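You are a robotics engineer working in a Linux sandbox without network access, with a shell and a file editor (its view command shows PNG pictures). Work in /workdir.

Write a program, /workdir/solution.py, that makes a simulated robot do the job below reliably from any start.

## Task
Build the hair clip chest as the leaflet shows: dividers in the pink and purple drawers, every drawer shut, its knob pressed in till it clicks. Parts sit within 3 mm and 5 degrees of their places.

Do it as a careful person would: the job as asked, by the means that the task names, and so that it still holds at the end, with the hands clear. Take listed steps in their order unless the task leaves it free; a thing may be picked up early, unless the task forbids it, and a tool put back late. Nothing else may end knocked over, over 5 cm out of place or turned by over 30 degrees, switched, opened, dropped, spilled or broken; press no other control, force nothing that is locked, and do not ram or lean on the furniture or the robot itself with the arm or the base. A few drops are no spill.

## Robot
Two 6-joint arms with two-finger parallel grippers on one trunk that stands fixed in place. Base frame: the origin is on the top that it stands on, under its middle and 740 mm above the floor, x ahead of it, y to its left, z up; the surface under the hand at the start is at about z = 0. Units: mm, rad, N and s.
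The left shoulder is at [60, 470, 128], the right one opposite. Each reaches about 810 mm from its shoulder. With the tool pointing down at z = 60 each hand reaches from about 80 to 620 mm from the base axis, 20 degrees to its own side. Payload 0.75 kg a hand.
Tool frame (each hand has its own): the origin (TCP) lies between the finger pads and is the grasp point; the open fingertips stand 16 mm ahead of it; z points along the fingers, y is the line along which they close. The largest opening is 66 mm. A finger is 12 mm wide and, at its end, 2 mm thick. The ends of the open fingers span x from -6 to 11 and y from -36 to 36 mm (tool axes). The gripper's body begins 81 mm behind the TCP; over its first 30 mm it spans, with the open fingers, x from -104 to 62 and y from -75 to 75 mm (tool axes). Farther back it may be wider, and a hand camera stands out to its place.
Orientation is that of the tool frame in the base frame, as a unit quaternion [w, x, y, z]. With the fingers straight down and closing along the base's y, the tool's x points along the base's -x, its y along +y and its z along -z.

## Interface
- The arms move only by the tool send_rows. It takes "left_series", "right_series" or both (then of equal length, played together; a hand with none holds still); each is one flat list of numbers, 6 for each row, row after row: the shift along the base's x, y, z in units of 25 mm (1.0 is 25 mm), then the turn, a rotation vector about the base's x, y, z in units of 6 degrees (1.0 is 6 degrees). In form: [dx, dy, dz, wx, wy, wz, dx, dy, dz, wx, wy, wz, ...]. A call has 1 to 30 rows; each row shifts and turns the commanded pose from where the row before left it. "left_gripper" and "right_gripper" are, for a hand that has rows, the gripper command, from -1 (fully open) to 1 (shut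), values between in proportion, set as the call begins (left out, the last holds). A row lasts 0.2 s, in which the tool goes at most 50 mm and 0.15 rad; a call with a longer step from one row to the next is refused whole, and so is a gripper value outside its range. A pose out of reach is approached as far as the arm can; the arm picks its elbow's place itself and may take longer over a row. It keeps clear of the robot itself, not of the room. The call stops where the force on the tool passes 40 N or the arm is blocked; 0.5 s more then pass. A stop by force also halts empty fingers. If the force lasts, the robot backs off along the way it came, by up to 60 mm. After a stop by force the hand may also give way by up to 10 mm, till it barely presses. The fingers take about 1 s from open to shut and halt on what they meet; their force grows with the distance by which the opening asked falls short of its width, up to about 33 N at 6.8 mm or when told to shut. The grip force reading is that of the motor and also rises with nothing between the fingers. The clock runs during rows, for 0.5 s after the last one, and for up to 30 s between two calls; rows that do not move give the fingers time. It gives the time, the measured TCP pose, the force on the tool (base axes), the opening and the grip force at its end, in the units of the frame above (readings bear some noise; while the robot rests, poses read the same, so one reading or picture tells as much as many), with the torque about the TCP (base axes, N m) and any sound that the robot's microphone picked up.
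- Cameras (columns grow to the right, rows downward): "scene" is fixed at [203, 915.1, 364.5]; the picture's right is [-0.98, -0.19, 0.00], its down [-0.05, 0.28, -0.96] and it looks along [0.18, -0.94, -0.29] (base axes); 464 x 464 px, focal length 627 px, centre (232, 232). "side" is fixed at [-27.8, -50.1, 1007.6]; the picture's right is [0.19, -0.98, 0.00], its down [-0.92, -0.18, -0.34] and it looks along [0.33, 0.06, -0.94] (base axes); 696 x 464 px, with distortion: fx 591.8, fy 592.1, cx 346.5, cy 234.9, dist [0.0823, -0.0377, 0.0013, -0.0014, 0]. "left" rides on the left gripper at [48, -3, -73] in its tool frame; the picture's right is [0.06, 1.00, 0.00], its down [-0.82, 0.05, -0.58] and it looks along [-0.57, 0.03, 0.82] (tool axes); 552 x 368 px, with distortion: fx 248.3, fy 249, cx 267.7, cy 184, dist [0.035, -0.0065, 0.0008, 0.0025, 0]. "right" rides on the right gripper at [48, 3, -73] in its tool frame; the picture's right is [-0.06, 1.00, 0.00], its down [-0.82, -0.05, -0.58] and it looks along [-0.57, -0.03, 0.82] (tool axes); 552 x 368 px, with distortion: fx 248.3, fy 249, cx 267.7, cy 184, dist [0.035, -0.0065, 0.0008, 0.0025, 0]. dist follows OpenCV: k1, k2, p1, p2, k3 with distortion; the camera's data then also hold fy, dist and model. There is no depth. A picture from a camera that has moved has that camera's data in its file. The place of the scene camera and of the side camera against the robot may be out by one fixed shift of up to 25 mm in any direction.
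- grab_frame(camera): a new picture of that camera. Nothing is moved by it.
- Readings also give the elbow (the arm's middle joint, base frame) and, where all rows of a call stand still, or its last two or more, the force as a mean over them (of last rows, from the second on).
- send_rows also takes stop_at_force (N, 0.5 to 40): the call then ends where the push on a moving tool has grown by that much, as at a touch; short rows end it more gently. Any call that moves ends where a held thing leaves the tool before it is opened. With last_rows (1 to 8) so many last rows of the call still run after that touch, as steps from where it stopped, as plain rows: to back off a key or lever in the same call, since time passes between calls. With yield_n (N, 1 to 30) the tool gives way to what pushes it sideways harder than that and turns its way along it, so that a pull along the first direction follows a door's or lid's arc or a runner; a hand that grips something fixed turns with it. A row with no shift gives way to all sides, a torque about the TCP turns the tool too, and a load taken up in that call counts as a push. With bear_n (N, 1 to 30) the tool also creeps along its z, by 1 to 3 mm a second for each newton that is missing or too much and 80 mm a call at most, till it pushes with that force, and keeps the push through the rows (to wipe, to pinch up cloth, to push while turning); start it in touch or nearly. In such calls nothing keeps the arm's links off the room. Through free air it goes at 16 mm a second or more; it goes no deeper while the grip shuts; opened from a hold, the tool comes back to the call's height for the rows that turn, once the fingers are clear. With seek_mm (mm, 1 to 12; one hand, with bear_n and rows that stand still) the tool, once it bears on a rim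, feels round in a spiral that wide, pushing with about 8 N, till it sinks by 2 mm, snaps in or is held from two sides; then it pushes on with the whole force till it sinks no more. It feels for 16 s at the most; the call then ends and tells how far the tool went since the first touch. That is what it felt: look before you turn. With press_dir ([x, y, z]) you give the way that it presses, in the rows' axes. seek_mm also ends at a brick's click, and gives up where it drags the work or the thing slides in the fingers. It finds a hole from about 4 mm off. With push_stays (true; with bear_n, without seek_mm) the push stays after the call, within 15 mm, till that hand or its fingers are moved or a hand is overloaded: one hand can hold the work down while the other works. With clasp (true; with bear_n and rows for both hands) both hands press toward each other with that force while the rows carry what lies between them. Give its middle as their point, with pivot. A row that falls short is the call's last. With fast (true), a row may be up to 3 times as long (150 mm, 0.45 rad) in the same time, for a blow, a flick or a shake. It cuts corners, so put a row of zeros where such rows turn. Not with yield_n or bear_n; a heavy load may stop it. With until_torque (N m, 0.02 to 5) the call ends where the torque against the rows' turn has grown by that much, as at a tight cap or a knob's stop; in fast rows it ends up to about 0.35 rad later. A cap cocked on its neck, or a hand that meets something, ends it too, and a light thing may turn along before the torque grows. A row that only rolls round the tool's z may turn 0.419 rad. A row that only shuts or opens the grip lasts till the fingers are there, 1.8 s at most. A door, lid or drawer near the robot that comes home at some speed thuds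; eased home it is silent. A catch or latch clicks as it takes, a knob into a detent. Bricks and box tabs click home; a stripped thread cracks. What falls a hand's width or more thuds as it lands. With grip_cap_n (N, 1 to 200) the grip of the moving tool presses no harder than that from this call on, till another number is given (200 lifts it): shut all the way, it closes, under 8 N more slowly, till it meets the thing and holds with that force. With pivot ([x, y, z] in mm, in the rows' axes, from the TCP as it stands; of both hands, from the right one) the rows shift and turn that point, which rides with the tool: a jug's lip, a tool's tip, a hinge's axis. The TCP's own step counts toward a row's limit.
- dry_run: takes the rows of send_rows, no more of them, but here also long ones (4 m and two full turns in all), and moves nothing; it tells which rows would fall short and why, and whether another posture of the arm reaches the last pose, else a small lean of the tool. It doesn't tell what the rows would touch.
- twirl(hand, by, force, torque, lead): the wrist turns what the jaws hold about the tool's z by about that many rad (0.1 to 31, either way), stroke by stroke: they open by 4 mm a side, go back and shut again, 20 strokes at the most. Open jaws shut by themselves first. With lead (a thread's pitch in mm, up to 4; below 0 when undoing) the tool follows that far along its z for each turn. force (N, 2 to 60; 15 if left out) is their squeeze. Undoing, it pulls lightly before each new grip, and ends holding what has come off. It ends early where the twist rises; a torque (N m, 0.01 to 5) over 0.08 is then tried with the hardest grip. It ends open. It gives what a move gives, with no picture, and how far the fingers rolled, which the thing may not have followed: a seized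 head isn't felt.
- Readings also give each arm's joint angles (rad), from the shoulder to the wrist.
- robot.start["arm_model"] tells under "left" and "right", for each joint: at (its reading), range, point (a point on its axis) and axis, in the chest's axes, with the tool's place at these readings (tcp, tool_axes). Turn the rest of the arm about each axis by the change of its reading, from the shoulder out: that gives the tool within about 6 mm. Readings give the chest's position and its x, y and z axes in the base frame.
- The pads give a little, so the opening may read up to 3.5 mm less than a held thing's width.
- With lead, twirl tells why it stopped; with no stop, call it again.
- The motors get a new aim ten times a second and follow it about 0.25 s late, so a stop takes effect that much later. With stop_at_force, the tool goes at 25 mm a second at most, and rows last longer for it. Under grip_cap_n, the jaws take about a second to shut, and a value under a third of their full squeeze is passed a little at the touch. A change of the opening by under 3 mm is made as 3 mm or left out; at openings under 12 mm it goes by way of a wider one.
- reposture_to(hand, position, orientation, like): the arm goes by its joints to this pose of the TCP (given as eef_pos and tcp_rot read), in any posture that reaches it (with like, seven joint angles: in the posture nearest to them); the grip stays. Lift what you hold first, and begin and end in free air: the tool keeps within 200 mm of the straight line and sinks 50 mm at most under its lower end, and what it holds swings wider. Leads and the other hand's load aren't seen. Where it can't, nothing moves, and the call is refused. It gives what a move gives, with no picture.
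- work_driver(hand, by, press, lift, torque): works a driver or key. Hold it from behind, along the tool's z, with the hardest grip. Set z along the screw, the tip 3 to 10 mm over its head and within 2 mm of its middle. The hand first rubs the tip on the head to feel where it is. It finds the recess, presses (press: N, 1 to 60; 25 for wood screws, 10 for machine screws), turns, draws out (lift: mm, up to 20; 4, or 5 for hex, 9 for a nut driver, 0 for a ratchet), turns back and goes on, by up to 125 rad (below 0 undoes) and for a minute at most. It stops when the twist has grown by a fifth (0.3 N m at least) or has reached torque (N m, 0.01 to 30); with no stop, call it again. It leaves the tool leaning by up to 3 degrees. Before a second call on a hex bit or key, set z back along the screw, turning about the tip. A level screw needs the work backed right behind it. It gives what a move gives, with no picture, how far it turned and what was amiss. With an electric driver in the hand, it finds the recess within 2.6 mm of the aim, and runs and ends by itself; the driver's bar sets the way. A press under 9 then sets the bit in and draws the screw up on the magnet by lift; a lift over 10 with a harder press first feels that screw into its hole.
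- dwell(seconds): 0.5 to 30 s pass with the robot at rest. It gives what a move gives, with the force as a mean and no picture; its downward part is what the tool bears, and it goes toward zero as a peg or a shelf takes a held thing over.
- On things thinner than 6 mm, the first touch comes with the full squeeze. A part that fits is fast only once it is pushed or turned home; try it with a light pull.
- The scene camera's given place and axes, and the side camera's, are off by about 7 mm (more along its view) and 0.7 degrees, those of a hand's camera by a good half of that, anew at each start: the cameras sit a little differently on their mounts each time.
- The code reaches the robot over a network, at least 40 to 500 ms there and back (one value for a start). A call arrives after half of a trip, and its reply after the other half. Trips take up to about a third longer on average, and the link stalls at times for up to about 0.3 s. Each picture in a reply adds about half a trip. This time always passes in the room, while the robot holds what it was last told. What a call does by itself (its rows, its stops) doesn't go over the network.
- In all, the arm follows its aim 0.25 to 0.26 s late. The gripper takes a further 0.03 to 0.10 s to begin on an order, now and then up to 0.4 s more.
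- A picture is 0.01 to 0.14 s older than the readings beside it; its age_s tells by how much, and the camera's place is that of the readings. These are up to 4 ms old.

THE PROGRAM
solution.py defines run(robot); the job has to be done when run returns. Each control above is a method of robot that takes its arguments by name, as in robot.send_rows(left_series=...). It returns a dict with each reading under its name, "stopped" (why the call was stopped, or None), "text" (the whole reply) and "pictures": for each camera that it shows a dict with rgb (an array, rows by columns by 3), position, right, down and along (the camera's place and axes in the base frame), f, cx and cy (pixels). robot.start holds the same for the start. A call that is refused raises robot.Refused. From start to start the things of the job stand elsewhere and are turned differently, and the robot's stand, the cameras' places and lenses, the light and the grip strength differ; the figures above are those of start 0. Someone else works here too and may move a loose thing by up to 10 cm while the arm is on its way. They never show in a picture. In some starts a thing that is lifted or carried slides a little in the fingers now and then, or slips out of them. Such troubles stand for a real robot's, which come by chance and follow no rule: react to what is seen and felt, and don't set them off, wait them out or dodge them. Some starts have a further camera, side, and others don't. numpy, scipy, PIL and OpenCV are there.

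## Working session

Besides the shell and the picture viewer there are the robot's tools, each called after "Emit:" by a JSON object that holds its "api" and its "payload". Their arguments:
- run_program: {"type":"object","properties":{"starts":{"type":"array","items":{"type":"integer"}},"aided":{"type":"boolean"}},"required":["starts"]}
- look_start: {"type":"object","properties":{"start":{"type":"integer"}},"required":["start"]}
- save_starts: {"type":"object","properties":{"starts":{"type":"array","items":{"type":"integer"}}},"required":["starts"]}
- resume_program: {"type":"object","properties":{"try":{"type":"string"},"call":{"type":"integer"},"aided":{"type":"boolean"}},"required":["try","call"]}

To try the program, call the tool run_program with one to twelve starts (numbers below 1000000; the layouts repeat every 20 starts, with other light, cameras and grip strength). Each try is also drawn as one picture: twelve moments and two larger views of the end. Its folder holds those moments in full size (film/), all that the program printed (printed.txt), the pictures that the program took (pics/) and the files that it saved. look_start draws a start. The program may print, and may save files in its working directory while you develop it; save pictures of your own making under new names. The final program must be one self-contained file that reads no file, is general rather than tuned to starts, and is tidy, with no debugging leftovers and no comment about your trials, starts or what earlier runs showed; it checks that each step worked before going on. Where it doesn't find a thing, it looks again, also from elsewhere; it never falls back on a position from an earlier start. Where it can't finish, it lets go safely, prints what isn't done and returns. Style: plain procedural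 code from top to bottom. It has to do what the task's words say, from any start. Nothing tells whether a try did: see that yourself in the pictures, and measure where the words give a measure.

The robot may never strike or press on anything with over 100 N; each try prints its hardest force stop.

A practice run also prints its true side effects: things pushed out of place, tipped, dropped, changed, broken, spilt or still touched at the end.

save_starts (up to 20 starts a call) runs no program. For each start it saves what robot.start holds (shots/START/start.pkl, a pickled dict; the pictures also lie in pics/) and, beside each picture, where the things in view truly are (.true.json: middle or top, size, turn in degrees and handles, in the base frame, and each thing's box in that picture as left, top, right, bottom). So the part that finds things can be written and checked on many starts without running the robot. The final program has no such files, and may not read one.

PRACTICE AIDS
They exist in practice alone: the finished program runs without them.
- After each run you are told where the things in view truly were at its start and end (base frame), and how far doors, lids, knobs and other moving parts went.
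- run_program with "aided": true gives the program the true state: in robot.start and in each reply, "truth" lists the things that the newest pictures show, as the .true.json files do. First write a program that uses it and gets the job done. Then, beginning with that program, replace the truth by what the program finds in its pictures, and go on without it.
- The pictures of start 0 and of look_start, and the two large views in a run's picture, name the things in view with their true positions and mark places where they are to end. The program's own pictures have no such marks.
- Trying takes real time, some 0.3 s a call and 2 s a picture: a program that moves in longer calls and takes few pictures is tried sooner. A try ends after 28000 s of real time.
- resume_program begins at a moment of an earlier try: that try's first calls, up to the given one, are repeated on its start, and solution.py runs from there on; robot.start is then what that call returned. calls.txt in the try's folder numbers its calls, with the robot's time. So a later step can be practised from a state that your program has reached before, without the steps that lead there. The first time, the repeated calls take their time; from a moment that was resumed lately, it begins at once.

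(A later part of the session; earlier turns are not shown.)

```bash
cd /workdir; python3 -c "
import pickle,json,glob
import numpy as np
for i in range(20):
    s=pickle.load(open(f'shots/{i}/start.pkl','rb'))
    print('=====',i,list(s['pictures']), s['left_eef_pos'], s['right_eef_pos'], s['chest position'], s['arm_model']['left']['point'][1])
    th={}
    for f in glob.glob(f'shots/{i}/pics/*.true.json'):
        for t in json.load(open(f))['things']:
            th[(t['name'],tuple(t['centre']))]=t
    for k in sorted(th):
        t=th[k]; print('  ',t['name'],t['centre'],t['size'],t['yaw'],t['tilt'],t['foot_top_z'], {a:b for a,b in t.items() if a not in ('name','centre','size','yaw','tilt','foot_top_z','box')})
" > all_truth.txt; head -120 all_truth.txt; grep ===== all_truth.txt
```

```text
===== 0 ['scene', 'right', 'left', 'side'] [289.9, 13.1, 222.7] [290.5, -203.3, 319.0] [0.0, 0.0, 128.0] [60.0, 470.0, 0.0]
   chest tier [307.0, 385.0, 27.0] [136.0, 100.0, 45.0] -90.0 0 [4.0, 49.0] {}
   chest tier [439.0, 385.0, 27.0] [136.0, 100.0, 45.0] -90.0 0 [4.0, 49.0] {}
   chest top [454.0, 228.0, 22.0] [136.0, 100.0, 36.0] -90.0 0 [4.0, 40.0] {}
   clip chest base [416.0, 26.0, 32.0] [156.0, 118.0, 63.0] 11.0 0 [0.0, 63.0] {}
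   drawer knob [275.0, 230.0, 16.0] [15.0, 15.0, 20.0] 90.0 0 [6.0, 26.0] {}
   drawer knob [275.0, 270.0, 16.0] [15.0, 15.0, 20.0] 90.0 0 [6.0, 26.0] {}
   green chest drawer [308.0, -316.0, 21.0] [56.0, 34.0, 94.0] -90.0 90 [4.0, 38.0] {}
   green chest drawer [428.0, -144.0, 21.0] [56.0, 34.0, 94.0] -90.0 90 [4.0, 38.0] {}
   pink chest drawer [308.0, -230.0, 21.0] [56.0, 34.0, 94.0] -90.0 90 [4.0, 38.0] {}
   pink chest drawer [428.0, -316.0, 21.0] [56.0, 34.0, 94.0] -90.0 90 [4.0, 38.0] {}
   purple chest drawer [308.0, -144.0, 21.0] [56.0, 34.0, 94.0] -90.0 90 [4.0, 38.0] {}
   purple chest drawer [428.0, -230.0, 21.0] [56.0, 34.0, 94.0] -90.0 90 [4.0, 38.0] {}
   white drawer divider [366.0, 178.0, 19.0] [49.0, 3.0, 28.0] 0.0 0 [5.0, 33.0] {}
   white drawer divider [366.0, 213.0, 19.0] [49.0, 3.0, 28.0] 0.0 0 [5.0, 33.0] {}
   white drawer divider [366.0, 248.0, 19.0] [49.0, 3.0, 28.0] 0.0 0 [5.0, 33.0] {}
   white drawer divider [366.0, 283.0, 19.0] [49.0, 3.0, 28.0] 0.0 0 [5.0, 33.0] {}
===== 1 ['scene', 'right', 'left', 'side'] [290.3, 11.4, 222.0] [314.2, -276.4, 265.1] [0.1, 0.0, 127.8] [60.0, 470.0, 0.0]
   chest tier [307.0, 385.0, 27.0] [136.0, 100.0, 45.0] -90.0 0 [4.0, 49.0] {}
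   chest tier [439.0, 385.0, 27.0] [136.0, 100.0, 45.0] -90.0 0 [4.0, 49.0] {}
   chest top [454.0, 228.0, 22.0] [136.0, 100.0, 36.0] -90.0 0 [4.0, 40.0] {}
   clip chest base [383.0, 27.0, 32.0] [156.0, 118.0, 63.0] -76.0 0 [0.0, 63.0] {}
   drawer knob [275.0, 230.0, 16.0] [15.0, 15.0, 20.0] 90.0 0 [6.0, 26.0] {}
   drawer knob [275.0, 270.0, 16.0] [15.0, 15.0, 20.0] 90.0 0 [6.0, 26.0] {}
   green chest drawer [312.0, -315.0, 21.0] [56.0, 34.0, 94.0] -89.0 90 [4.0, 38.0] {}
   green chest drawer [429.0, -141.0, 21.0] [56.0, 34.0, 94.0] -89.0 90 [4.0, 38.0] {}
   pink chest drawer [311.0, -229.0, 21.0] [56.0, 34.0, 94.0] -89.0 90 [4.0, 38.0] {}
   pink chest drawer [432.0, -313.0, 21.0] [56.0, 34.0, 94.0] -89.0 90 [4.0, 38.0] {}
   purple chest drawer [309.0, -143.0, 21.0] [56.0, 34.0, 94.0] -89.0 90 [4.0, 38.0] {}
   purple chest drawer [431.0, -227.0, 21.0] [56.0, 34.0, 94.0] -89.0 90 [4.0, 38.0] {}
   white drawer divider [366.0, 178.0, 19.0] [49.0, 3.0, 28.0] 0.0 0 [5.0, 33.0] {}
   white drawer divider [366.0, 213.0, 19.0] [49.0, 3.0, 28.0] 0.0 0 [5.0, 33.0] {}
   white drawer divider [366.0, 248.0, 19.0] [49.0, 3.0, 28.0] 0.0 0 [5.0, 33.0] {}
   white drawer divider [366.0, 283.0, 19.0] [49.0, 3.0, 28.0] 0.0 0 [5.0, 33.0] {}
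===== 2 ['scene', 'right', 'left', 'side'] [289.8, 5.0, 222.7] [390.5, -278.2, 225.8] [0.1, -0.1, 128.0] [60.0, 470.0, 0.0]
   chest tier [307.0, 385.0, 27.0] [136.0, 100.0, 45.0] -90.0 0 [4.0, 49.0] {}
   chest tier [439.0, 385.0, 27.0] [136.0, 100.0, 45.0] -90.0 0 [4.0, 49.0] {}
   chest top [454.0, 228.0, 22.0] [136.0, 100.0, 36.0] -90.0 0 [4.0, 40.0] {}
   clip chest base [370.0, 22.0, 32.0] [156.0, 118.0, 63.0] -113.0 0 [0.0, 63.0] {}
   drawer knob [275.0, 230.0, 16.0] [15.0, 15.0, 20.0] 90.0 0 [6.0, 26.0] {}
   drawer knob [275.0, 270.0, 16.0] [15.0, 15.0, 20.0] 90.0 0 [6.0, 26.0] {}
   green chest drawer [319.0, -324.0, 21.0] [56.0, 34.0, 94.0] -90.0 90 [4.0, 38.0] {}
   green chest drawer [439.0, -152.0, 21.0] [56.0, 34.0, 94.0] -90.0 90 [4.0, 38.0] {}
   pink chest drawer [319.0, -238.0, 21.0] [56.0, 34.0, 94.0] -90.0 90 [4.0, 38.0] {}
   pink chest drawer [439.0, -324.0, 21.0] [56.0, 34.0, 94.0] -90.0 90 [4.0, 38.0] {}
   purple chest drawer [319.0, -152.0, 21.0] [56.0, 34.0, 94.0] -90.0 90 [4.0, 38.0] {}
   purple chest drawer [439.0, -238.0, 21.0] [56.0, 34.0, 94.0] -90.0 90 [4.0, 38.0] {}
   white drawer divider [366.0, 178.0, 19.0] [49.0, 3.0, 28.0] 0.0 0 [5.0, 33.0] {}
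   white drawer divider [366.0, 213.0, 19.0] [49.0, 3.0, 28.0] 0.0 0 [5.0, 33.0] {}
   white drawer divider [366.0, 248.0, 19.0] [49.0, 3.0, 28.0] 0.0 0 [5.0, 33.0] {}
   white drawer divider [366.0, 283.0, 19.0] [49.0, 3.0, 28.0] 0.0 0 [5.0, 33.0] {}
===== 3 ['scene', 'right', 'left', 'side'] [350.6, 50.5, 221.9] [353.7, -274.0, 224.6] [0.0, -0.1, 127.9] [60.0, 470.0, 0.0]
   chest tier [307.0, 385.0, 27.0] [136.0, 100.0, 45.0] -90.0 0 [4.0, 49.0] {}
   chest tier [439.0, 385.0, 27.0] [136.0, 100.0, 45.0] -90.0 0 [4.0, 49.0] {}
   chest top [454.0, 228.0, 22.0] [136.0, 100.0, 36.0] -90.0 0 [4.0, 40.0] {}
   clip chest base [403.0, 19.0, 32.0] [156.0, 118.0, 63.0] -83.0 0 [0.0, 63.0] {}
   drawer knob [275.0, 230.0, 16.0] [15.0, 15.0, 20.0] 90.0 0 [6.0, 26.0] {}
   drawer knob [275.0, 270.0, 16.0] [15.0, 15.0, 20.0] 90.0 0 [6.0, 26.0] {}
   green chest drawer [299.0, -315.0, 21.0] [56.0, 34.0, 94.0] -95.0 90 [4.0, 38.0] {}
   green chest drawer [434.0, -154.0, 21.0] [56.0, 34.0, 94.0] -95.0 90 [4.0, 38.0] {}
   pink chest drawer [307.0, -230.0, 21.0] [56.0, 34.0, 94.0] -95.0 90 [4.0, 38.0] {}
   pink chest drawer [419.0, -326.0, 21.0] [56.0, 34.0, 94.0] -95.0 90 [4.0, 38.0] {}
   purple chest drawer [314.0, -144.0, 21.0] [56.0, 34.0, 94.0] -95.0 90 [4.0, 38.0] {}
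   purple chest drawer [426.0, -240.0, 21.0] [56.0, 34.0, 94.0] -95.0 90 [4.0, 38.0] {}
   white drawer divider [366.0, 178.0, 19.0] [49.0, 3.0, 28.0] 0.0 0 [5.0, 33.0] {}
   white drawer divider [366.0, 213.0, 19.0] [49.0, 3.0, 28.0] 0.0 0 [5.0, 33.0] {}
   white drawer divider [366.0, 248.0, 19.0] [49.0, 3.0, 28.0] 0.0 0 [5.0, 33.0] {}
   white drawer divider [366.0, 283.0, 19.0] [49.0, 3.0, 28.0] 0.0 0 [5.0, 33.0] {}
===== 4 ['scene', 'right', 'left', 'side'] [290.0, 16.0, 222.8] [418.2, -303.4, 225.2] [-0.1, 0.1, 127.9] [60.0, 470.0, 0.0]
   chest tier [307.0, 385.0, 27.0] [136.0, 100.0, 45.0] -90.0 0 [4.0, 49.0] {}
   chest tier [439.0, 385.0, 27.0] [136.0, 100.0, 45.0] -90.0 0 [4.0, 49.0] {}
   chest top [454.0, 228.0, 22.0] [136.0, 100.0, 36.0] -90.0 0 [4.0, 40.0] {}
   clip chest base [401.0, 36.0, 32.0] [156.0, 118.0, 63.0] -166.0 0 [0.0, 63.0] {}
   drawer knob [275.0, 230.0, 16.0] [15.0, 15.0, 20.0] 90.0 0 [6.0, 26.0] {}
   drawer knob [275.0, 270.0, 16.0] [15.0, 15.0, 20.0] 90.0 0 [6.0, 26.0] {}
   green chest drawer [318.0, -348.0, 21.0] [56.0, 34.0, 94.0] -88.0 90 [4.0, 38.0] {}
   green chest drawer [432.0, -172.0, 21.0] [56.0, 34.0, 94.0] -88.0 90 [4.0, 38.0] {}
   pink chest drawer [315.0, -262.0, 21.0] [56.0, 34.0, 94.0] -88.0 90 [4.0, 38.0] {}
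   pink chest drawer [438.0, -344.0, 21.0] [56.0, 34.0, 94.0] -88.0 90 [4.0, 38.0] {}
   purple chest drawer [312.0, -176.0, 21.0] [56.0, 34.0, 94.0] -88.0 90 [4.0, 38.0] {}
   purple chest drawer [435.0, -258.0, 21.0] [56.0, 34.0, 94.0] -88.0 90 [4.0, 38.0] {}
   white drawer divider [366.0, 178.0, 19.0] [49.0, 3.0, 28.0] 0.0 0 [5.0, 33.0] {}
   white drawer divider [366.0, 213.0, 19.0] [49.0, 3.0, 28.0] 0.0 0 [5.0, 33.0] {}
   white drawer divider [366.0, 248.0, 19.0] [49.0, 3.0, 28.0] 0.0 0 [5.0, 33.0] {}
   white drawer divider [366.0, 283.0, 19.0] [49.0, 3.0, 28.0] 0.0 0 [5.0, 33.0] {}
===== 5 ['scene', 'right', 'left', 'side'] [290.0, 5.0, 223.3] [325.9, -261.9, 252.5] [0.1, 0.1, 128.0] [60.0, 470.0, 0.0]
   chest tier [307.0, 385.0, 27.0] [136.0, 100.0, 45.0] -90.0 0 [4.0, 49.0] {}
   chest tier [439.0, 385.0, 27.0] [136.0, 100.0, 45.0] -90.0 0 [4.0, 49.0] {}
   chest top [454.0, 228.0, 22.0] [136.0, 100.0, 36.0] -90.0 0 [4.0, 40.0] {}
   clip chest base [362.0, 29.0, 32.0] [156.0, 118.0, 63.0] -142.0 0 [0.0, 63.0] {}
   drawer knob [275.0, 230.0, 16.0] [15.0, 15.0, 20.0] 90.0 0 [6.0, 26.0] {}
   drawer knob [275.0, 270.0, 16.0] [15.0, 15.0, 20.0] 90.0 0 [6.0, 26.0] {}
   green chest drawer [319.0, -342.0, 21.0] [56.0, 34.0, 94.0] -87.0 90 [4.0, 38.0] {}
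   green chest drawer [429.0, -163.0, 21.0] [56.0, 34.0, 94.0] -87.0 90 [4.0, 38.0] {}
   pink chest drawer [314.0, -256.0, 21.0] [56.0, 34.0, 94.0] -87.0 90 [4.0, 38.0] {}
   pink chest drawer [439.0, -335.0, 21.0] [56.0, 34.0, 94.0] -87.0 90 [4.0, 38.0] {}
   purple chest drawer [309.0, -170.0, 21.0] [56.0, 34.0, 94.0] -87.0 90 [4.0, 38.0] {}
   purple chest drawer [434.0, -249.0, 21.0] [56.0, 34.0, 94.0] -87.0 90 [4.0, 38.0] {}
   white drawer divider [366.0, 178.0, 19.0] [49.0, 3.0, 28.0] 0.0 0 [5.0, 33.0] {}
   white drawer divider [366.0, 213.0, 19.0] [49.0, 3.0, 28.0] 0.0 0 [5.0, 33.0] {}
   white drawer divider [366.0, 248.0, 19.0] [49.0, 3.0, 28.0] 0.0 0 [5.0, 33.0] {}
   white drawer divider [366.0, 283.0, 19.0] [49.0, 3.0, 28.0] 0.0 0 [5.0, 33.0] {}
===== 6 ['scene', 'right', 'left', 'side'] [350.1, 54.6, 222.4] [349.4, -344.8, 258.5] [0.1, 0.1, 128.1] [60.0, 470.0, 0.0]
   chest tier [307.0, 385.0, 27.0] [136.0, 100.0, 45.0] -90.0 0 [4.0, 49.0] {}
   chest tier [439.0, 385.0, 27.0] [136.0, 100.0, 45.0] -90.0 0 [4.0, 49.0] {}
   chest top [454.0, 228.0, 22.0] [136.0, 100.0, 36.0] -90.0 0 [4.0, 40.0] {}
   clip chest base [395.0, 9.0, 32.0] [156.0, 118.0, 63.0] -95.0 0 [0.0, 63.0] {}
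   drawer knob [275.0, 230.0, 16.0] [15.0, 15.0, 20.0] 90.0 0 [6.0, 26.0] {}
   drawer knob [275.0, 270.0, 16.0] [15.0, 15.0, 20.0] 90.0 0 [6.0, 26.0] {}
   green chest drawer [308.0, -324.0, 21.0] [56.0, 34.0, 94.0] -92.0 90 [4.0, 38.0] {}
   green chest drawer [433.0, -155.0, 21.0] [56.0, 34.0, 94.0] -92.0 90 [4.0, 38.0] {}
   pink chest drawer [311.0, -238.0, 21.0] [56.0, 34.0, 94.0] -92.0 90 [4.0, 38.0] {}
   pink chest drawer [428.0, -327.0, 21.0] [56.0, 34.0, 94.0] -92.0 90 [4.0, 38.0] {}
   purple chest drawer [313.0, -152.0, 21.0] [56.0, 34.0, 94.0] -92.0 90 [4.0, 38.0] {}
   purple chest drawer [430.0, -241.0, 21.0] [56.0, 34.0, 94.0] -92.0 90 [4.0, 38.0] {}
   white drawer divider [366.0, 178.0, 19.0] [49.0, 3.0, 28.0] 0.0 0 [5.0, 33.0] {}
   white drawer divider [366.0, 213.0, 19.0] [49.0, 3.0, 28.0] 0.0 0 [5.0, 33.0] {}
   white drawer divider [366.0, 248.0, 19.0] [49.0, 3.0, 28.0] 0.0 0 [5.0, 33.0] {}
   white drawer divider [366.0, 283.0, 19.0] [49.0, 3.0, 28.0] 0.0 0 [5.0, 33.0] {}
===== 7 ['scene', 'right', 'left', 'side'] [289.1, 15.6, 222.9] [404.1, -310.9, 225.2] [-0.0, -0.1, 128.0] [60.0, 470.0, 0.0]
===== 0 ['scene', 'right', 'left', 'side'] [289.9, 13.1, 222.7] [290.5, -203.3, 319.0] [0.0, 0.0, 128.0] [60.0, 470.0, 0.0]
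===== 1 ['scene', 'right', 'left', 'side'] [290.3, 11.4, 222.0] [314.2, -276.4, 265.1] [0.1, 0.0, 127.8] [60.0, 470.0, 0.0]
===== 2 ['scene', 'right', 'left', 'side'] [289.8, 5.0, 222.7] [390.5, -278.2, 225.8] [0.1, -0.1, 128.0] [60.0, 470.0, 0.0]
===== 3 ['scene', 'right', 'left', 'side'] [350.6, 50.5, 221.9] [353.7, -274.0, 224.6] [0.0, -0.1, 127.9] [60.0, 470.0, 0.0]
===== 4 ['scene', 'right', 'left', 'side'] [290.0, 16.0, 222.8] [418.2, -303.4, 225.2] [-0.1, 0.1, 127.9] [60.0, 470.0, 0.0]
===== 5 ['scene', 'right', 'left', 'side'] [290.0, 5.0, 223.3] [325.9, -261.9, 252.5] [0.1, 0.1, 128.0] [60.0, 470.0, 0.0]
===== 6 ['scene', 'right', 'left', 'side'] [350.1, 54.6, 222.4] [349.4, -344.8, 258.5] [0.1, 0.1, 128.1] [60.0, 470.0, 0.0]
===== 7 ['scene', 'right', 'left', 'side'] [289.1, 15.6, 222.9] [404.1, -310.9, 225.2] [-0.0, -0.1, 128.0] [60.0, 470.0, 0.0]
===== 8 ['scene', 'right', 'left', 'side'] [289.2, 20.8, 223.4] [379.7, -248.9, 225.2] [-0.1, 0.0, 128.2] [60.0, 470.0, 0.0]
===== 9 ['scene', 'right', 'left', 'side'] [290.0, 9.0, 222.5] [277.4, -221.2, 329.6] [-0.1, -0.0, 128.1] [60.0, 470.0, 0.0]
===== 10 ['scene', 'right', 'left', 'side'] [396.0, 469.4, 204.4] [323.4, -397.6, 325.1] [0.1, -0.1, 128.0] [60.0, 470.0, 0.0]
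===== 11 ['scene', 'right', 'left', 'side'] [289.6, 6.3, 222.5] [331.1, -297.8, 264.3] [0.0, -0.1, 128.0] [60.0, 470.0, 0.0]
===== 12 ['scene', 'right', 'left', 'side'] [289.8, 10.5, 222.1] [306.0, -285.7, 315.9] [0.2, -0.1, 127.9] [60.0, 470.0, 0.0]
===== 13 ['scene', 'right', 'left', 'side'] [289.8, 19.2, 223.5] [308.7, -283.0, 301.6] [-0.1, -0.1, 128.1] [60.0, 470.0, 0.0]
===== 14 ['scene', 'right', 'left', 'side'] [290.0, 9.4, 222.4] [299.9, -292.1, 340.5] [-0.0, -0.0, 128.1] [60.0, 470.0, 0.0]
===== 15 ['scene', 'right', 'left', 'side'] [350.7, 52.0, 222.8] [324.8, -264.1, 291.9] [0.1, -0.2, 128.0] [60.0, 470.0, 0.0]
===== 16 ['scene', 'right', 'left', 'side'] [351.3, 48.1, 222.0] [284.4, -211.8, 293.4] [-0.0, 0.1, 128.2] [60.0, 470.0, 0.0]
===== 17 ['scene', 'right', 'left', 'side'] [395.5, 469.5, 205.0] [271.2, -352.3, 308.3] [-0.0, -0.1, 128.0] [60.0, 470.0, 0.0]
===== 18 ['scene', 'right', 'left', 'side'] [349.9, 56.1, 223.1] [363.8, -321.9, 262.3] [-0.1, 0.2, 128.0] [60.0, 470.0, 0.0]
===== 19 ['scene', 'right', 'left', 'side'] [289.6, 18.6, 222.0] [297.8, -293.6, 343.4] [0.1, -0.0, 128.0] [60.0, 470.0, 0.0]
```

```bash
cd /workdir; mkdir -p v; python3 -c "
import pickle,cv2
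import numpy as np
for cam in ['scene','side','left','right']:
    ims=[]
    for i in range(20):
        s=pickle.load(open(f'shots/{i}/start.pkl','rb'))
        p=s['pictures'].get(cam)
        im=p['rgb'][:,:,::-1].copy() if p else np.zeros((464,696,3),np.uint8)
        im=cv2.resize(im,(464,int(464*im.shape[0]/im.shape[1])))
        cv2.putText(im,str(i),(5,20),0,0.7,(0,255,255),2)
        ims.append(im)
    h=max(a.shape[0] for a in ims)
    ims=[np.pad(a,((0,h-a.shape[0]),(0,0),(0,0))) for a in ims]
    cv2.imwrite(f'v/all_{cam}.jpg',np.vstack([np.hstack(ims[r*4:r*4+4]) for r in range(5)]))
"
```

```text
(no output)
```

View /workdir/v/all_side.jpg

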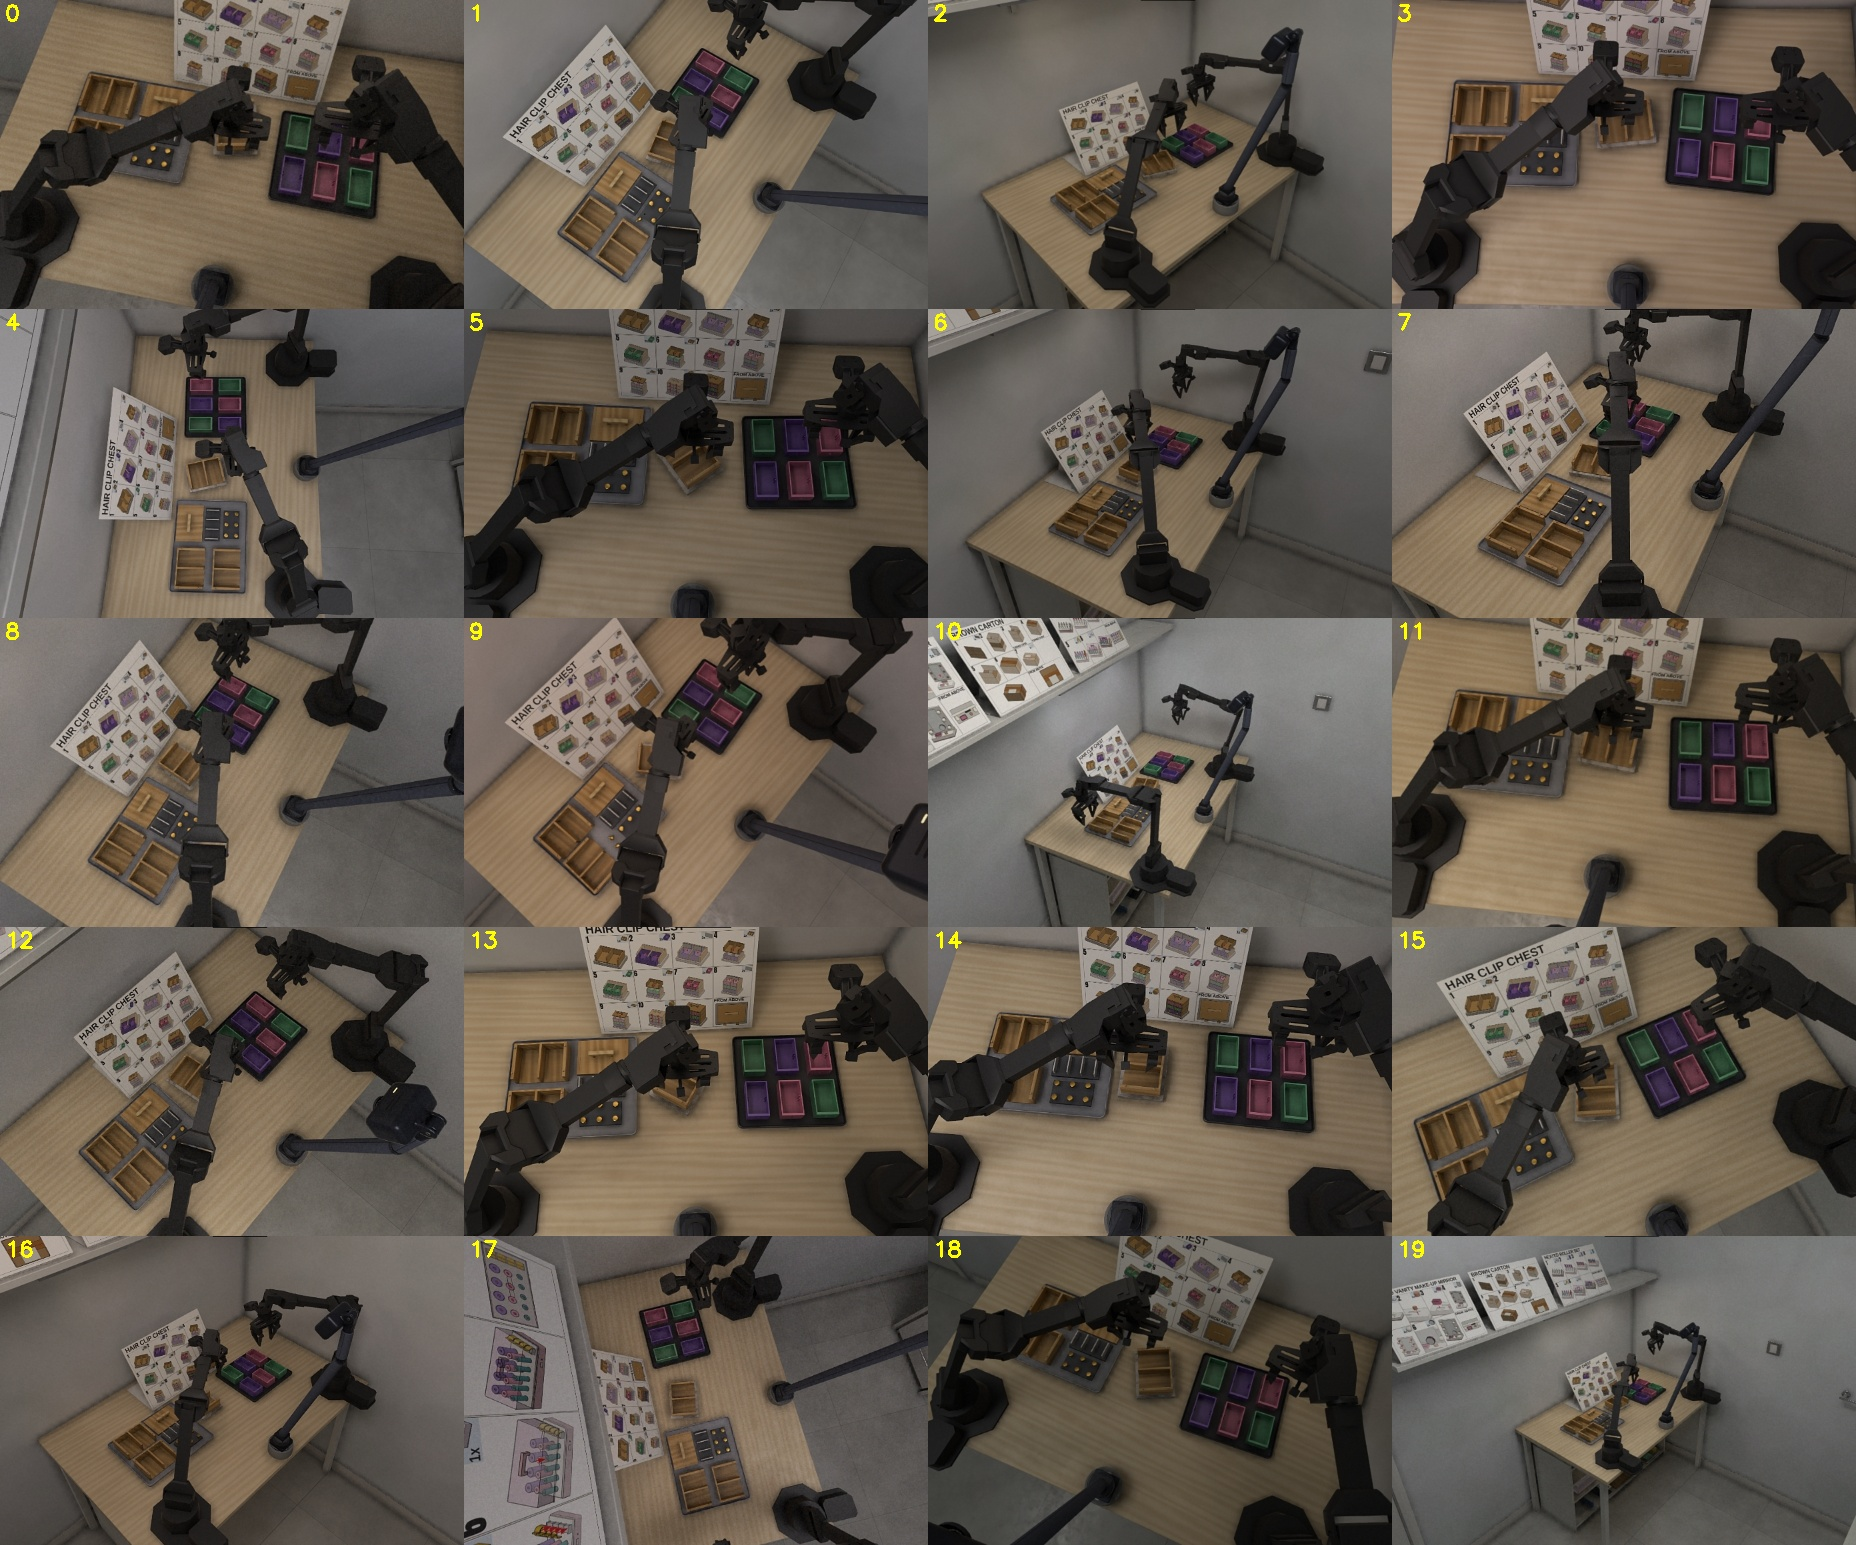

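View /workdir/v/all_scene.jpg

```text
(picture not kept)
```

```bash
cd /workdir; grep -E "=====|base|top" all_truth.txt | cut -c1-110 | grep -v =====; grep -E "=====|purple" all_truth.txt | cut -c1-80 | awk 'NR%3==2'; grep -h -E "tier|divider|knob" all_truth.txt | sort | uniq -c
```

```text
   chest top [454.0, 228.0, 22.0] [136.0, 100.0, 36.0] -90.0 0 [4.0, 40.0] {}
   clip chest base [416.0, 26.0, 32.0] [156.0, 118.0, 63.0] 11.0 0 [0.0, 63.0] {}
   chest top [454.0, 228.0, 22.0] [136.0, 100.0, 36.0] -90.0 0 [4.0, 40.0] {}
   clip chest base [383.0, 27.0, 32.0] [156.0, 118.0, 63.0] -76.0 0 [0.0, 63.0] {}
   chest top [454.0, 228.0, 22.0] [136.0, 100.0, 36.0] -90.0 0 [4.0, 40.0] {}
   clip chest base [370.0, 22.0, 32.0] [156.0, 118.0, 63.0] -113.0 0 [0.0, 63.0] {}
   chest top [454.0, 228.0, 22.0] [136.0, 100.0, 36.0] -90.0 0 [4.0, 40.0] {}
   clip chest base [403.0, 19.0, 32.0] [156.0, 118.0, 63.0] -83.0 0 [0.0, 63.0] {}
   chest top [454.0, 228.0, 22.0] [136.0, 100.0, 36.0] -90.0 0 [4.0, 40.0] {}
   clip chest base [401.0, 36.0, 32.0] [156.0, 118.0, 63.0] -166.0 0 [0.0, 63.0] {}
   chest top [454.0, 228.0, 22.0] [136.0, 100.0, 36.0] -90.0 0 [4.0, 40.0] {}
   clip chest base [362.0, 29.0, 32.0] [156.0, 118.0, 63.0] -142.0 0 [0.0, 63.0] {}
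   chest top [454.0, 228.0, 22.0] [136.0, 100.0, 36.0] -90.0 0 [4.0, 40.0] {}
   clip chest base [395.0, 9.0, 32.0] [156.0, 118.0, 63.0] -95.0 0 [0.0, 63.0] {}
   chest top [454.0, 228.0, 22.0] [136.0, 100.0, 36.0] -90.0 0 [4.0, 40.0] {}
   clip chest base [382.0, 32.0, 32.0] [156.0, 118.0, 63.0] -167.0 0 [0.0, 63.0] {}
   chest top [454.0, 228.0, 22.0] [136.0, 100.0, 36.0] -90.0 0 [4.0, 40.0] {}
   clip chest base [419.0, 45.0, 32.0] [156.0, 118.0, 63.0] -6.0 0 [0.0, 63.0] {}
   chest top [454.0, 228.0, 22.0] [136.0, 100.0, 36.0] -90.0 0 [4.0, 40.0] {}
   clip chest base [368.0, 22.0, 32.0] [156.0, 118.0, 63.0] 36.0 0 [0.0, 63.0] {}
   chest top [454.0, 128.0, 22.0] [136.0, 100.0, 36.0] -90.0 0 [4.0, 40.0] {}
   clip chest base [390.0, -69.0, 32.0] [156.0, 118.0, 63.0] -167.0 0 [0.0, 63.0] {}
   chest top [404.0, 228.0, 22.0] [136.0, 100.0, 36.0] -90.0 0 [4.0, 40.0] {}
   clip chest base [338.0, 28.0, 32.0] [156.0, 118.0, 63.0] -96.0 0 [0.0, 63.0] {}
   chest top [454.0, 228.0, 22.0] [136.0, 100.0, 36.0] -90.0 0 [4.0, 40.0] {}
   clip chest base [410.0, 35.0, 32.0] [156.0, 118.0, 63.0] -172.0 0 [0.0, 63.0] {}
   chest top [454.0, 228.0, 22.0] [136.0, 100.0, 36.0] -90.0 0 [4.0, 40.0] {}
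   clip chest base [372.0, 16.0, 32.0] [156.0, 118.0, 63.0] 148.0 0 [0.0, 63.0] {}
   chest top [454.0, 178.0, 22.0] [136.0, 100.0, 36.0] -90.0 0 [4.0, 40.0] {}
   clip chest base [371.0, 3.0, 32.0] [156.0, 118.0, 63.0] 179.0 0 [0.0, 63.0] {}
   chest top [454.0, 228.0, 22.0] [136.0, 100.0, 36.0] -90.0 0 [4.0, 40.0] {}
   clip chest base [375.0, 14.0, 32.0] [156.0, 118.0, 63.0] -23.0 0 [0.0, 63.0] {}
   chest top [454.0, 228.0, 22.0] [136.0, 100.0, 36.0] -90.0 0 [4.0, 40.0] {}
   clip chest base [407.0, 51.0, 32.0] [156.0, 118.0, 63.0] -2.0 0 [0.0, 63.0] {}
   chest top [454.0, 128.0, 22.0] [136.0, 100.0, 36.0] -90.0 0 [4.0, 40.0] {}
   clip chest base [402.0, -74.0, 32.0] [156.0, 118.0, 63.0] -100.0 0 [0.0, 63.0] {}
   chest top [454.0, 228.0, 22.0] [136.0, 100.0, 36.0] -90.0 0 [4.0, 40.0] {}
   clip chest base [360.0, 8.0, 32.0] [156.0, 118.0, 63.0] -154.0 0 [0.0, 63.0] {}
   chest top [454.0, 228.0, 22.0] [136.0, 100.0, 36.0] -90.0 0 [4.0, 40.0] {}
   clip chest base [398.0, 28.0, 32.0] [156.0, 118.0, 63.0] -96.0 0 [0.0, 63.0] {}
   purple chest drawer [308.0, -144.0, 21.0] [56.0, 34.0, 94.0] -90.0 90 [4.0, 3
   purple chest drawer [309.0, -143.0, 21.0] [56.0, 34.0, 94.0] -89.0 90 [4.0, 3
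   purple chest drawer [319.0, -152.0, 21.0] [56.0, 34.0, 94.0] -90.0 90 [4.0, 3
   purple chest drawer [314.0, -144.0, 21.0] [56.0, 34.0, 94.0] -95.0 90 [4.0, 3
   purple chest drawer [312.0, -176.0, 21.0] [56.0, 34.0, 94.0] -88.0 90 [4.0, 3
   purple chest drawer [309.0, -170.0, 21.0] [56.0, 34.0, 94.0] -87.0 90 [4.0, 3
   purple chest drawer [313.0, -152.0, 21.0] [56.0, 34.0, 94.0] -92.0 90 [4.0, 3
   purple chest drawer [303.0, -148.0, 21.0] [56.0, 34.0, 94.0] -91.0 90 [4.0, 3
   purple chest drawer [314.0, -155.0, 21.0] [56.0, 34.0, 94.0] -93.0 90 [4.0, 3
   purple chest drawer [295.0, -171.0, 21.0] [56.0, 34.0, 94.0] -85.0 90 [4.0, 3
   purple chest drawer [319.0, -261.0, 21.0] [56.0, 34.0, 94.0] -90.0 90 [4.0, 3
   purple chest drawer [257.0, -188.0, 21.0] [56.0, 34.0, 94.0] -87.0 90 [4.0, 3
   purple chest drawer [302.0, -166.0, 21.0] [56.0, 34.0, 94.0] -89.0 90 [4.0, 3
   purple chest drawer [305.0, -173.0, 21.0] [56.0, 34.0, 94.0] -91.0 90 [4.0, 3
   purple chest drawer [318.0, -211.0, 21.0] [56.0, 34.0, 94.0] -91.0 90 [4.0, 3
   purple chest drawer [307.0, -147.0, 21.0] [56.0, 34.0, 94.0] -91.0 90 [4.0, 3
   purple chest drawer [313.0, -173.0, 21.0] [56.0, 34.0, 94.0] -91.0 90 [4.0, 3
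   purple chest drawer [308.0, -290.0, 21.0] [56.0, 34.0, 94.0] -89.0 90 [4.0, 3
   purple chest drawer [304.0, -169.0, 21.0] [56.0, 34.0, 94.0] -86.0 90 [4.0, 3
   purple chest drawer [312.0, -155.0, 21.0] [56.0, 34.0, 94.0] -88.0 90 [4.0, 3
      1    chest tier [257.0, 385.0, 27.0] [136.0, 100.0, 45.0] -90.0 0 [4.0, 49.0] {}
      1    chest tier [305.0, 405.0, 27.0] [136.0, 100.0, 45.0] -1.0 0 [4.0, 49.0] {}
      2    chest tier [307.0, 285.0, 27.0] [136.0, 100.0, 45.0] -90.0 0 [4.0, 49.0] {}
      1    chest tier [307.0, 335.0, 27.0] [136.0, 100.0, 45.0] -90.0 0 [4.0, 49.0] {}
     15    chest tier [307.0, 385.0, 27.0] [136.0, 100.0, 45.0] -90.0 0 [4.0, 49.0] {}
      1    chest tier [389.0, 385.0, 27.0] [136.0, 100.0, 45.0] -90.0 0 [4.0, 49.0] {}
      2    chest tier [439.0, 285.0, 27.0] [136.0, 100.0, 45.0] -90.0 0 [4.0, 49.0] {}
      1    chest tier [439.0, 335.0, 27.0] [136.0, 100.0, 45.0] -90.0 0 [4.0, 49.0] {}
     16    chest tier [439.0, 385.0, 27.0] [136.0, 100.0, 45.0] -90.0 0 [4.0, 49.0] {}
      1    drawer knob [225.0, 230.0, 16.0] [15.0, 15.0, 20.0] 90.0 0 [6.0, 26.0] {}
      1    drawer knob [225.0, 270.0, 16.0] [15.0, 15.0, 20.0] 90.0 0 [6.0, 26.0] {}
      2    drawer knob [275.0, 130.0, 16.0] [15.0, 15.0, 20.0] 90.0 0 [6.0, 26.0] {}
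      2    drawer knob [275.0, 170.0, 16.0] [15.0, 15.0, 20.0] 90.0 0 [6.0, 26.0] {}
      1    drawer knob [275.0, 180.0, 16.0] [15.0, 15.0, 20.0] 90.0 0 [6.0, 26.0] {}
      1    drawer knob [275.0, 220.0, 16.0] [15.0, 15.0, 20.0] 90.0 0 [6.0, 26.0] {}
     15    drawer knob [275.0, 230.0, 16.0] [15.0, 15.0, 20.0] 90.0 0 [6.0, 26.0] {}
     15    drawer knob [275.0, 270.0, 16.0] [15.0, 15.0, 20.0] 90.0 0 [6.0, 26.0] {}
      1    drawer knob [289.0, 320.0, 12.0] [15.0, 15.0, 20.0] 68.0 90 [4.0, 19.0] {}
      1    drawer knob [321.0, 314.0, 12.0] [15.0, 15.0, 20.0] 32.0 90 [4.0, 19.0] {}
      1    white drawer divider [316.0, 178.0, 19.0] [49.0, 3.0, 28.0] 0.0 0 [5.0, 33.0] {}
      1    white drawer divider [316.0, 213.0, 19.0] [49.0, 3.0, 28.0] 0.0 0 [5.0, 33.0] {}
      1    white drawer divider [316.0, 248.0, 19.0] [49.0, 3.0, 28.0] 0.0 0 [5.0, 33.0] {}
      1    white drawer divider [316.0, 283.0, 19.0] [49.0, 3.0, 28.0] 0.0 0 [5.0, 33.0] {}
      2    white drawer divider [366.0, 113.0, 19.0] [49.0, 3.0, 28.0] 0.0 0 [5.0, 33.0] {}
      1    white drawer divider [366.0, 128.0, 19.0] [49.0, 3.0, 28.0] 0.0 0 [5.0, 33.0] {}
      2    white drawer divider [366.0, 148.0, 19.0] [49.0, 3.0, 28.0] 0.0 0 [5.0, 33.0] {}
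      1    white drawer divider [366.0, 163.0, 19.0] [49.0, 3.0, 28.0] 0.0 0 [5.0, 33.0] {}
     16    white drawer divider [366.0, 178.0, 19.0] [49.0, 3.0, 28.0] 0.0 0 [5.0, 33.0] {}
      2    white drawer divider [366.0, 183.0, 19.0] [49.0, 3.0, 28.0] 0.0 0 [5.0, 33.0] {}
      1    white drawer divider [366.0, 198.0, 19.0] [49.0, 3.0, 28.0] 0.0 0 [5.0, 33.0] {}
     16    white drawer divider [366.0, 213.0, 19.0] [49.0, 3.0, 28.0] 0.0 0 [5.0, 33.0] {}
      1    white drawer divider [366.0, 233.0, 19.0] [49.0, 3.0, 28.0] 0.0 0 [5.0, 33.0] {}
     16    white drawer divider [366.0, 248.0, 19.0] [49.0, 3.0, 28.0] 0.0 0 [5.0, 33.0] {}
     16    white drawer divider [366.0, 283.0, 19.0] [49.0, 3.0, 28.0] 0.0 0 [5.0, 33.0] {}
      2    white drawer divider [366.0, 78.0, 19.0] [49.0, 3.0, 28.0] 0.0 0 [5.0, 33.0] {}
```

```bash
cd /workdir; cat > solution.py <<'EOF'
import numpy as np, pickle, cv2
from scipy.spatial.transform import Rotation as Rot

def quat(q): return Rot.from_quat([q[1],q[2],q[3],q[0]]).as_matrix()
DOWN=np.diag([-1.,1,-1])
def Rz(d): return Rot.from_euler('z',d,degrees=True).as_matrix()
def Ry(d): return Rot.from_euler('y',d,degrees=True).as_matrix()
def run(robot):
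    s=robot.start
    cmd={h:(np.array(s[h+'_eef_pos'],float),quat(s[h+'_tcp_rot'])) for h in('left','right')}
    log=[]
    def go(h,p,R,grip=None):
        p=np.array(p,float);p0,R0=cmd[h]
        w=Rot.from_matrix(R@R0.T).as_rotvec()
        n=int(max(1,np.ceil(np.linalg.norm(p-p0)/25),np.ceil(np.linalg.norm(w)/0.12)))
        row=list((p-p0)/n/25)+list(np.degrees(w)/n/6)
        kw={h+'_series':row*n+[0]*12}
        if grip is not None: kw[h+'_gripper']=grip
        r=robot.send_rows(**kw)
        cmd[h]=(p,R)
        print(h,p,'->',r[h+'_eef_pos'],np.degrees(Rot.from_matrix(quat(r[h+'_tcp_rot'])@R.T).as_rotvec()).round(1),r['stopped'],list(r['pictures']))
        if len(log)<1: print(r['text'])
        g=robot.grab_frame(camera=h)
        log.append((h,p,R,r,g))
        return r
    go('left',[380,30,200],Ry(-10)@DOWN)
    go('left',[450,100,170],Ry(-15)@DOWN)
    go('left',[450,0,170],Ry(-15)@DOWN)
    go('left',[420,110,100],Ry(-15)@DOWN)
    go('left',[420,20,110],Ry(-15)@DOWN)
    go('left',[420,20,110],DOWN)
    go('left',[330,250,110],DOWN)
    go('left',[330,250,60],DOWN)
    go('left',[400,230,70],DOWN)
    go('left',[480,230,90],DOWN)
    go('left',[330,385,100],DOWN)
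    go('left',[330,385,200],DOWN)
    go('right',[330,-190,100],DOWN)
    go('right',[330,-144,70],DOWN)
    go('right',[330,-230,70],DOWN)
    go('right',[308,-230,70],Rz(90)@DOWN)
    go('right',[308,-230,200],Rz(90)@DOWN)
    go('right',[400,0,110],Rz(90)@DOWN)
    pickle.dump(log,open('log.pkl','wb'))
EOF
```

```text
(no output)
```

Emit:
{"api": "run_program", "payload": {"starts": [19], "aided": true}}

```text
start 19: the program ran to its end; ended at 44 s after 36 calls; force stops 0; side effects: none; picture: runs/002_start19/film.png
truly, at the start (base frame, mm): clip chest base middle [398.0, 28.0, 32.0], turned -96.0 degrees; chest tier middle [307.0, 385.0, 27.0], turned -90.0 degrees; chest tier middle [439.0, 385.0, 27.0], turned -90.0 degrees; chest top middle [454.0, 228.0, 22.0], turned -90.0 degrees; purple chest drawer middle [434.0, -237.0, 21.0], turned -88.0 degrees; white drawer divider middle [366.0, 283.0, 19.0], turned 0.0 degrees; purple chest drawer middle [312.0, -155.0, 21.0], turned -88.0 degrees; white drawer divider middle [366.0, 248.0, 19.0], turned 0.0 degrees; green chest drawer middle [317.0, -327.0, 21.0], turned -88.0 degrees; green chest drawer middle [432.0, -151.0, 21.0], turned -88.0 degrees; pink chest drawer middle [314.0, -241.0, 21.0], turned -88.0 degrees; white drawer divider middle [366.0, 213.0, 19.0], turned 0.0 degrees; pink chest drawer middle [437.0, -323.0, 21.0], turned -88.0 degrees; white drawer divider middle [366.0, 178.0, 19.0], turned 0.0 degrees; drawer knob middle [275.0, 270.0, 16.0], turned 90.0 degrees; drawer knob middle [275.0, 230.0, 16.0], turned 90.0 degrees
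truly, at the end (base frame, mm): clip chest base middle [398.0, 28.0, 32.0], turned -96.0 degrees; chest tier middle [307.0, 385.0, 27.0], turned -90.0 degrees; chest tier middle [439.0, 385.0, 27.0], turned -90.0 degrees; chest top middle [454.0, 228.0, 22.0], turned -90.0 degrees; purple chest drawer middle [434.0, -237.0, 21.0], turned -88.0 degrees; white drawer divider middle [366.0, 283.0, 19.0], turned 0.0 degrees; purple chest drawer middle [312.0, -155.0, 21.0], turned -88.0 degrees; white drawer divider middle [366.0, 248.0, 19.0], turned 0.0 degrees; green chest drawer middle [317.0, -327.0, 21.0], turned -88.0 degrees; green chest drawer middle [432.0, -151.0, 21.0], turned -88.0 degrees; pink chest drawer middle [314.0, -241.0, 21.0], turned -88.0 degrees; white drawer divider middle [366.0, 213.0, 19.0], turned 0.0 degrees; pink chest drawer middle [437.0, -323.0, 21.0], turned -88.0 degrees; white drawer divider middle [366.0, 178.0, 19.0], turned 0.0 degrees; drawer knob middle [275.0, 270.0, 16.0], turned 90.0 degrees; drawer knob middle [275.0, 230.0, 16.0], turned 90.0 degrees
left [380.  30. 200.] -> [377.2, 30.6, 205.0] [-0.5  0.1 -0.5] None []
t: 1.8
left_eef_pos: [377.2, 30.6, 205.0]
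left_tcp_rot: [0.086, 0.004, 0.996, -0.005]
left_ft_force: [-4.5, 6.9, -3.7]
left_mean force: [-3.8, 6.43, -2.61]
left_wrist_torque: [0.0, 0.01, 0.0]
left_width: 66.0
left_grasp_force: 0.0
left_joint angles: [0.997, 0.654, 0.0, 0.672, -0.141, 1.71, 0.962]
left_elbow: [184.9, 277.2, 330.0]
right_eef_pos: [297.8, -293.6, 343.4]
right_tcp_rot: [-0.003, -0.002, 1.0, -0.002]
right_ft_force: [-1.0, -0.3, -2.0]
right_mean force: [-0.51, -0.06, -0.65]
right_wrist_torque: [0.04, -0.08, -0.03]
right_width: 66.0
right_grasp_force: 0.1
right_joint angles: [0.637, -0.134, 0.0, 1.332, 0.002, 1.955, 0.634]
right_elbow: [74.9, -459.0, 433.0]
left joints allow a turn about the tool's z of: [4.014, -2.094]
chest position: [0.1, -0.0, 128.0]
chest axes: [[1.0, 0.0, 0.0], [0.0, 1.0, 0.0], [0.0, 0.0, 1.0]]
left [450. 100. 170.] -> [447.9, 99.0, 156.8] [ 0.7  1.4 -0.4] None []
left [450.   0. 170.] -> [448.5, 24.2, 173.0] [-0.6 -0.1 -0.2] None []
left [420. 110. 100.] -> [415.4, 134.0, 89.2] [ 0.7  1.3 -0.4] None []
left [420.  20. 110.] -> [416.9, 45.0, 114.6] [-0.6  0.1 -0.4] None []
left [420.  20. 110.] -> [415.7, 43.6, 114.2] [-0.8 -0.5  0. ] None []
left [330. 250. 110.] -> [326.0, 272.9, 110.8] [0.  0.7 0. ] None []
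left [330. 250.  60.] -> [327.0, 272.7, 71.7] [-1.1 -0.7  0. ] None []
left [400. 230.  70.] -> [394.1, 255.1, 76.5] [-0.9 -0.5  0. ] None []
left [480. 230.  90.] -> [475.1, 253.2, 96.0] [-0.9 -0.3  0.1] None []
left [330. 385. 100.] -> [326.5, 407.7, 103.0] [-0.8  0.7  0. ] None []
left [330. 385. 200.] -> [327.0, 407.9, 199.7] [-0.9  1.  -0.1] None []
right [ 330. -190.  100.] -> [327.9, -192.9, 103.9] [ 0.2 -0.3 -0.1] None []
right [ 330. -144.   70.] -> [325.7, -148.9, 70.3] [-0.3  0.1  0. ] None []
right [ 330. -230.   70.] -> [325.1, -232.7, 61.0] [-1.1  1.1  0. ] None []
right [ 308. -230.   70.] -> [305.0, -233.7, 62.5] [-0.8  1.9 -0.6] None []
right [ 308. -230.  200.] -> [306.3, -231.9, 189.6] [-1.1  2.2 -0.3] None []
right [400.   0. 110.] -> [396.6, -2.4, 107.0] [-0.2  0.6  0.2] None []
```

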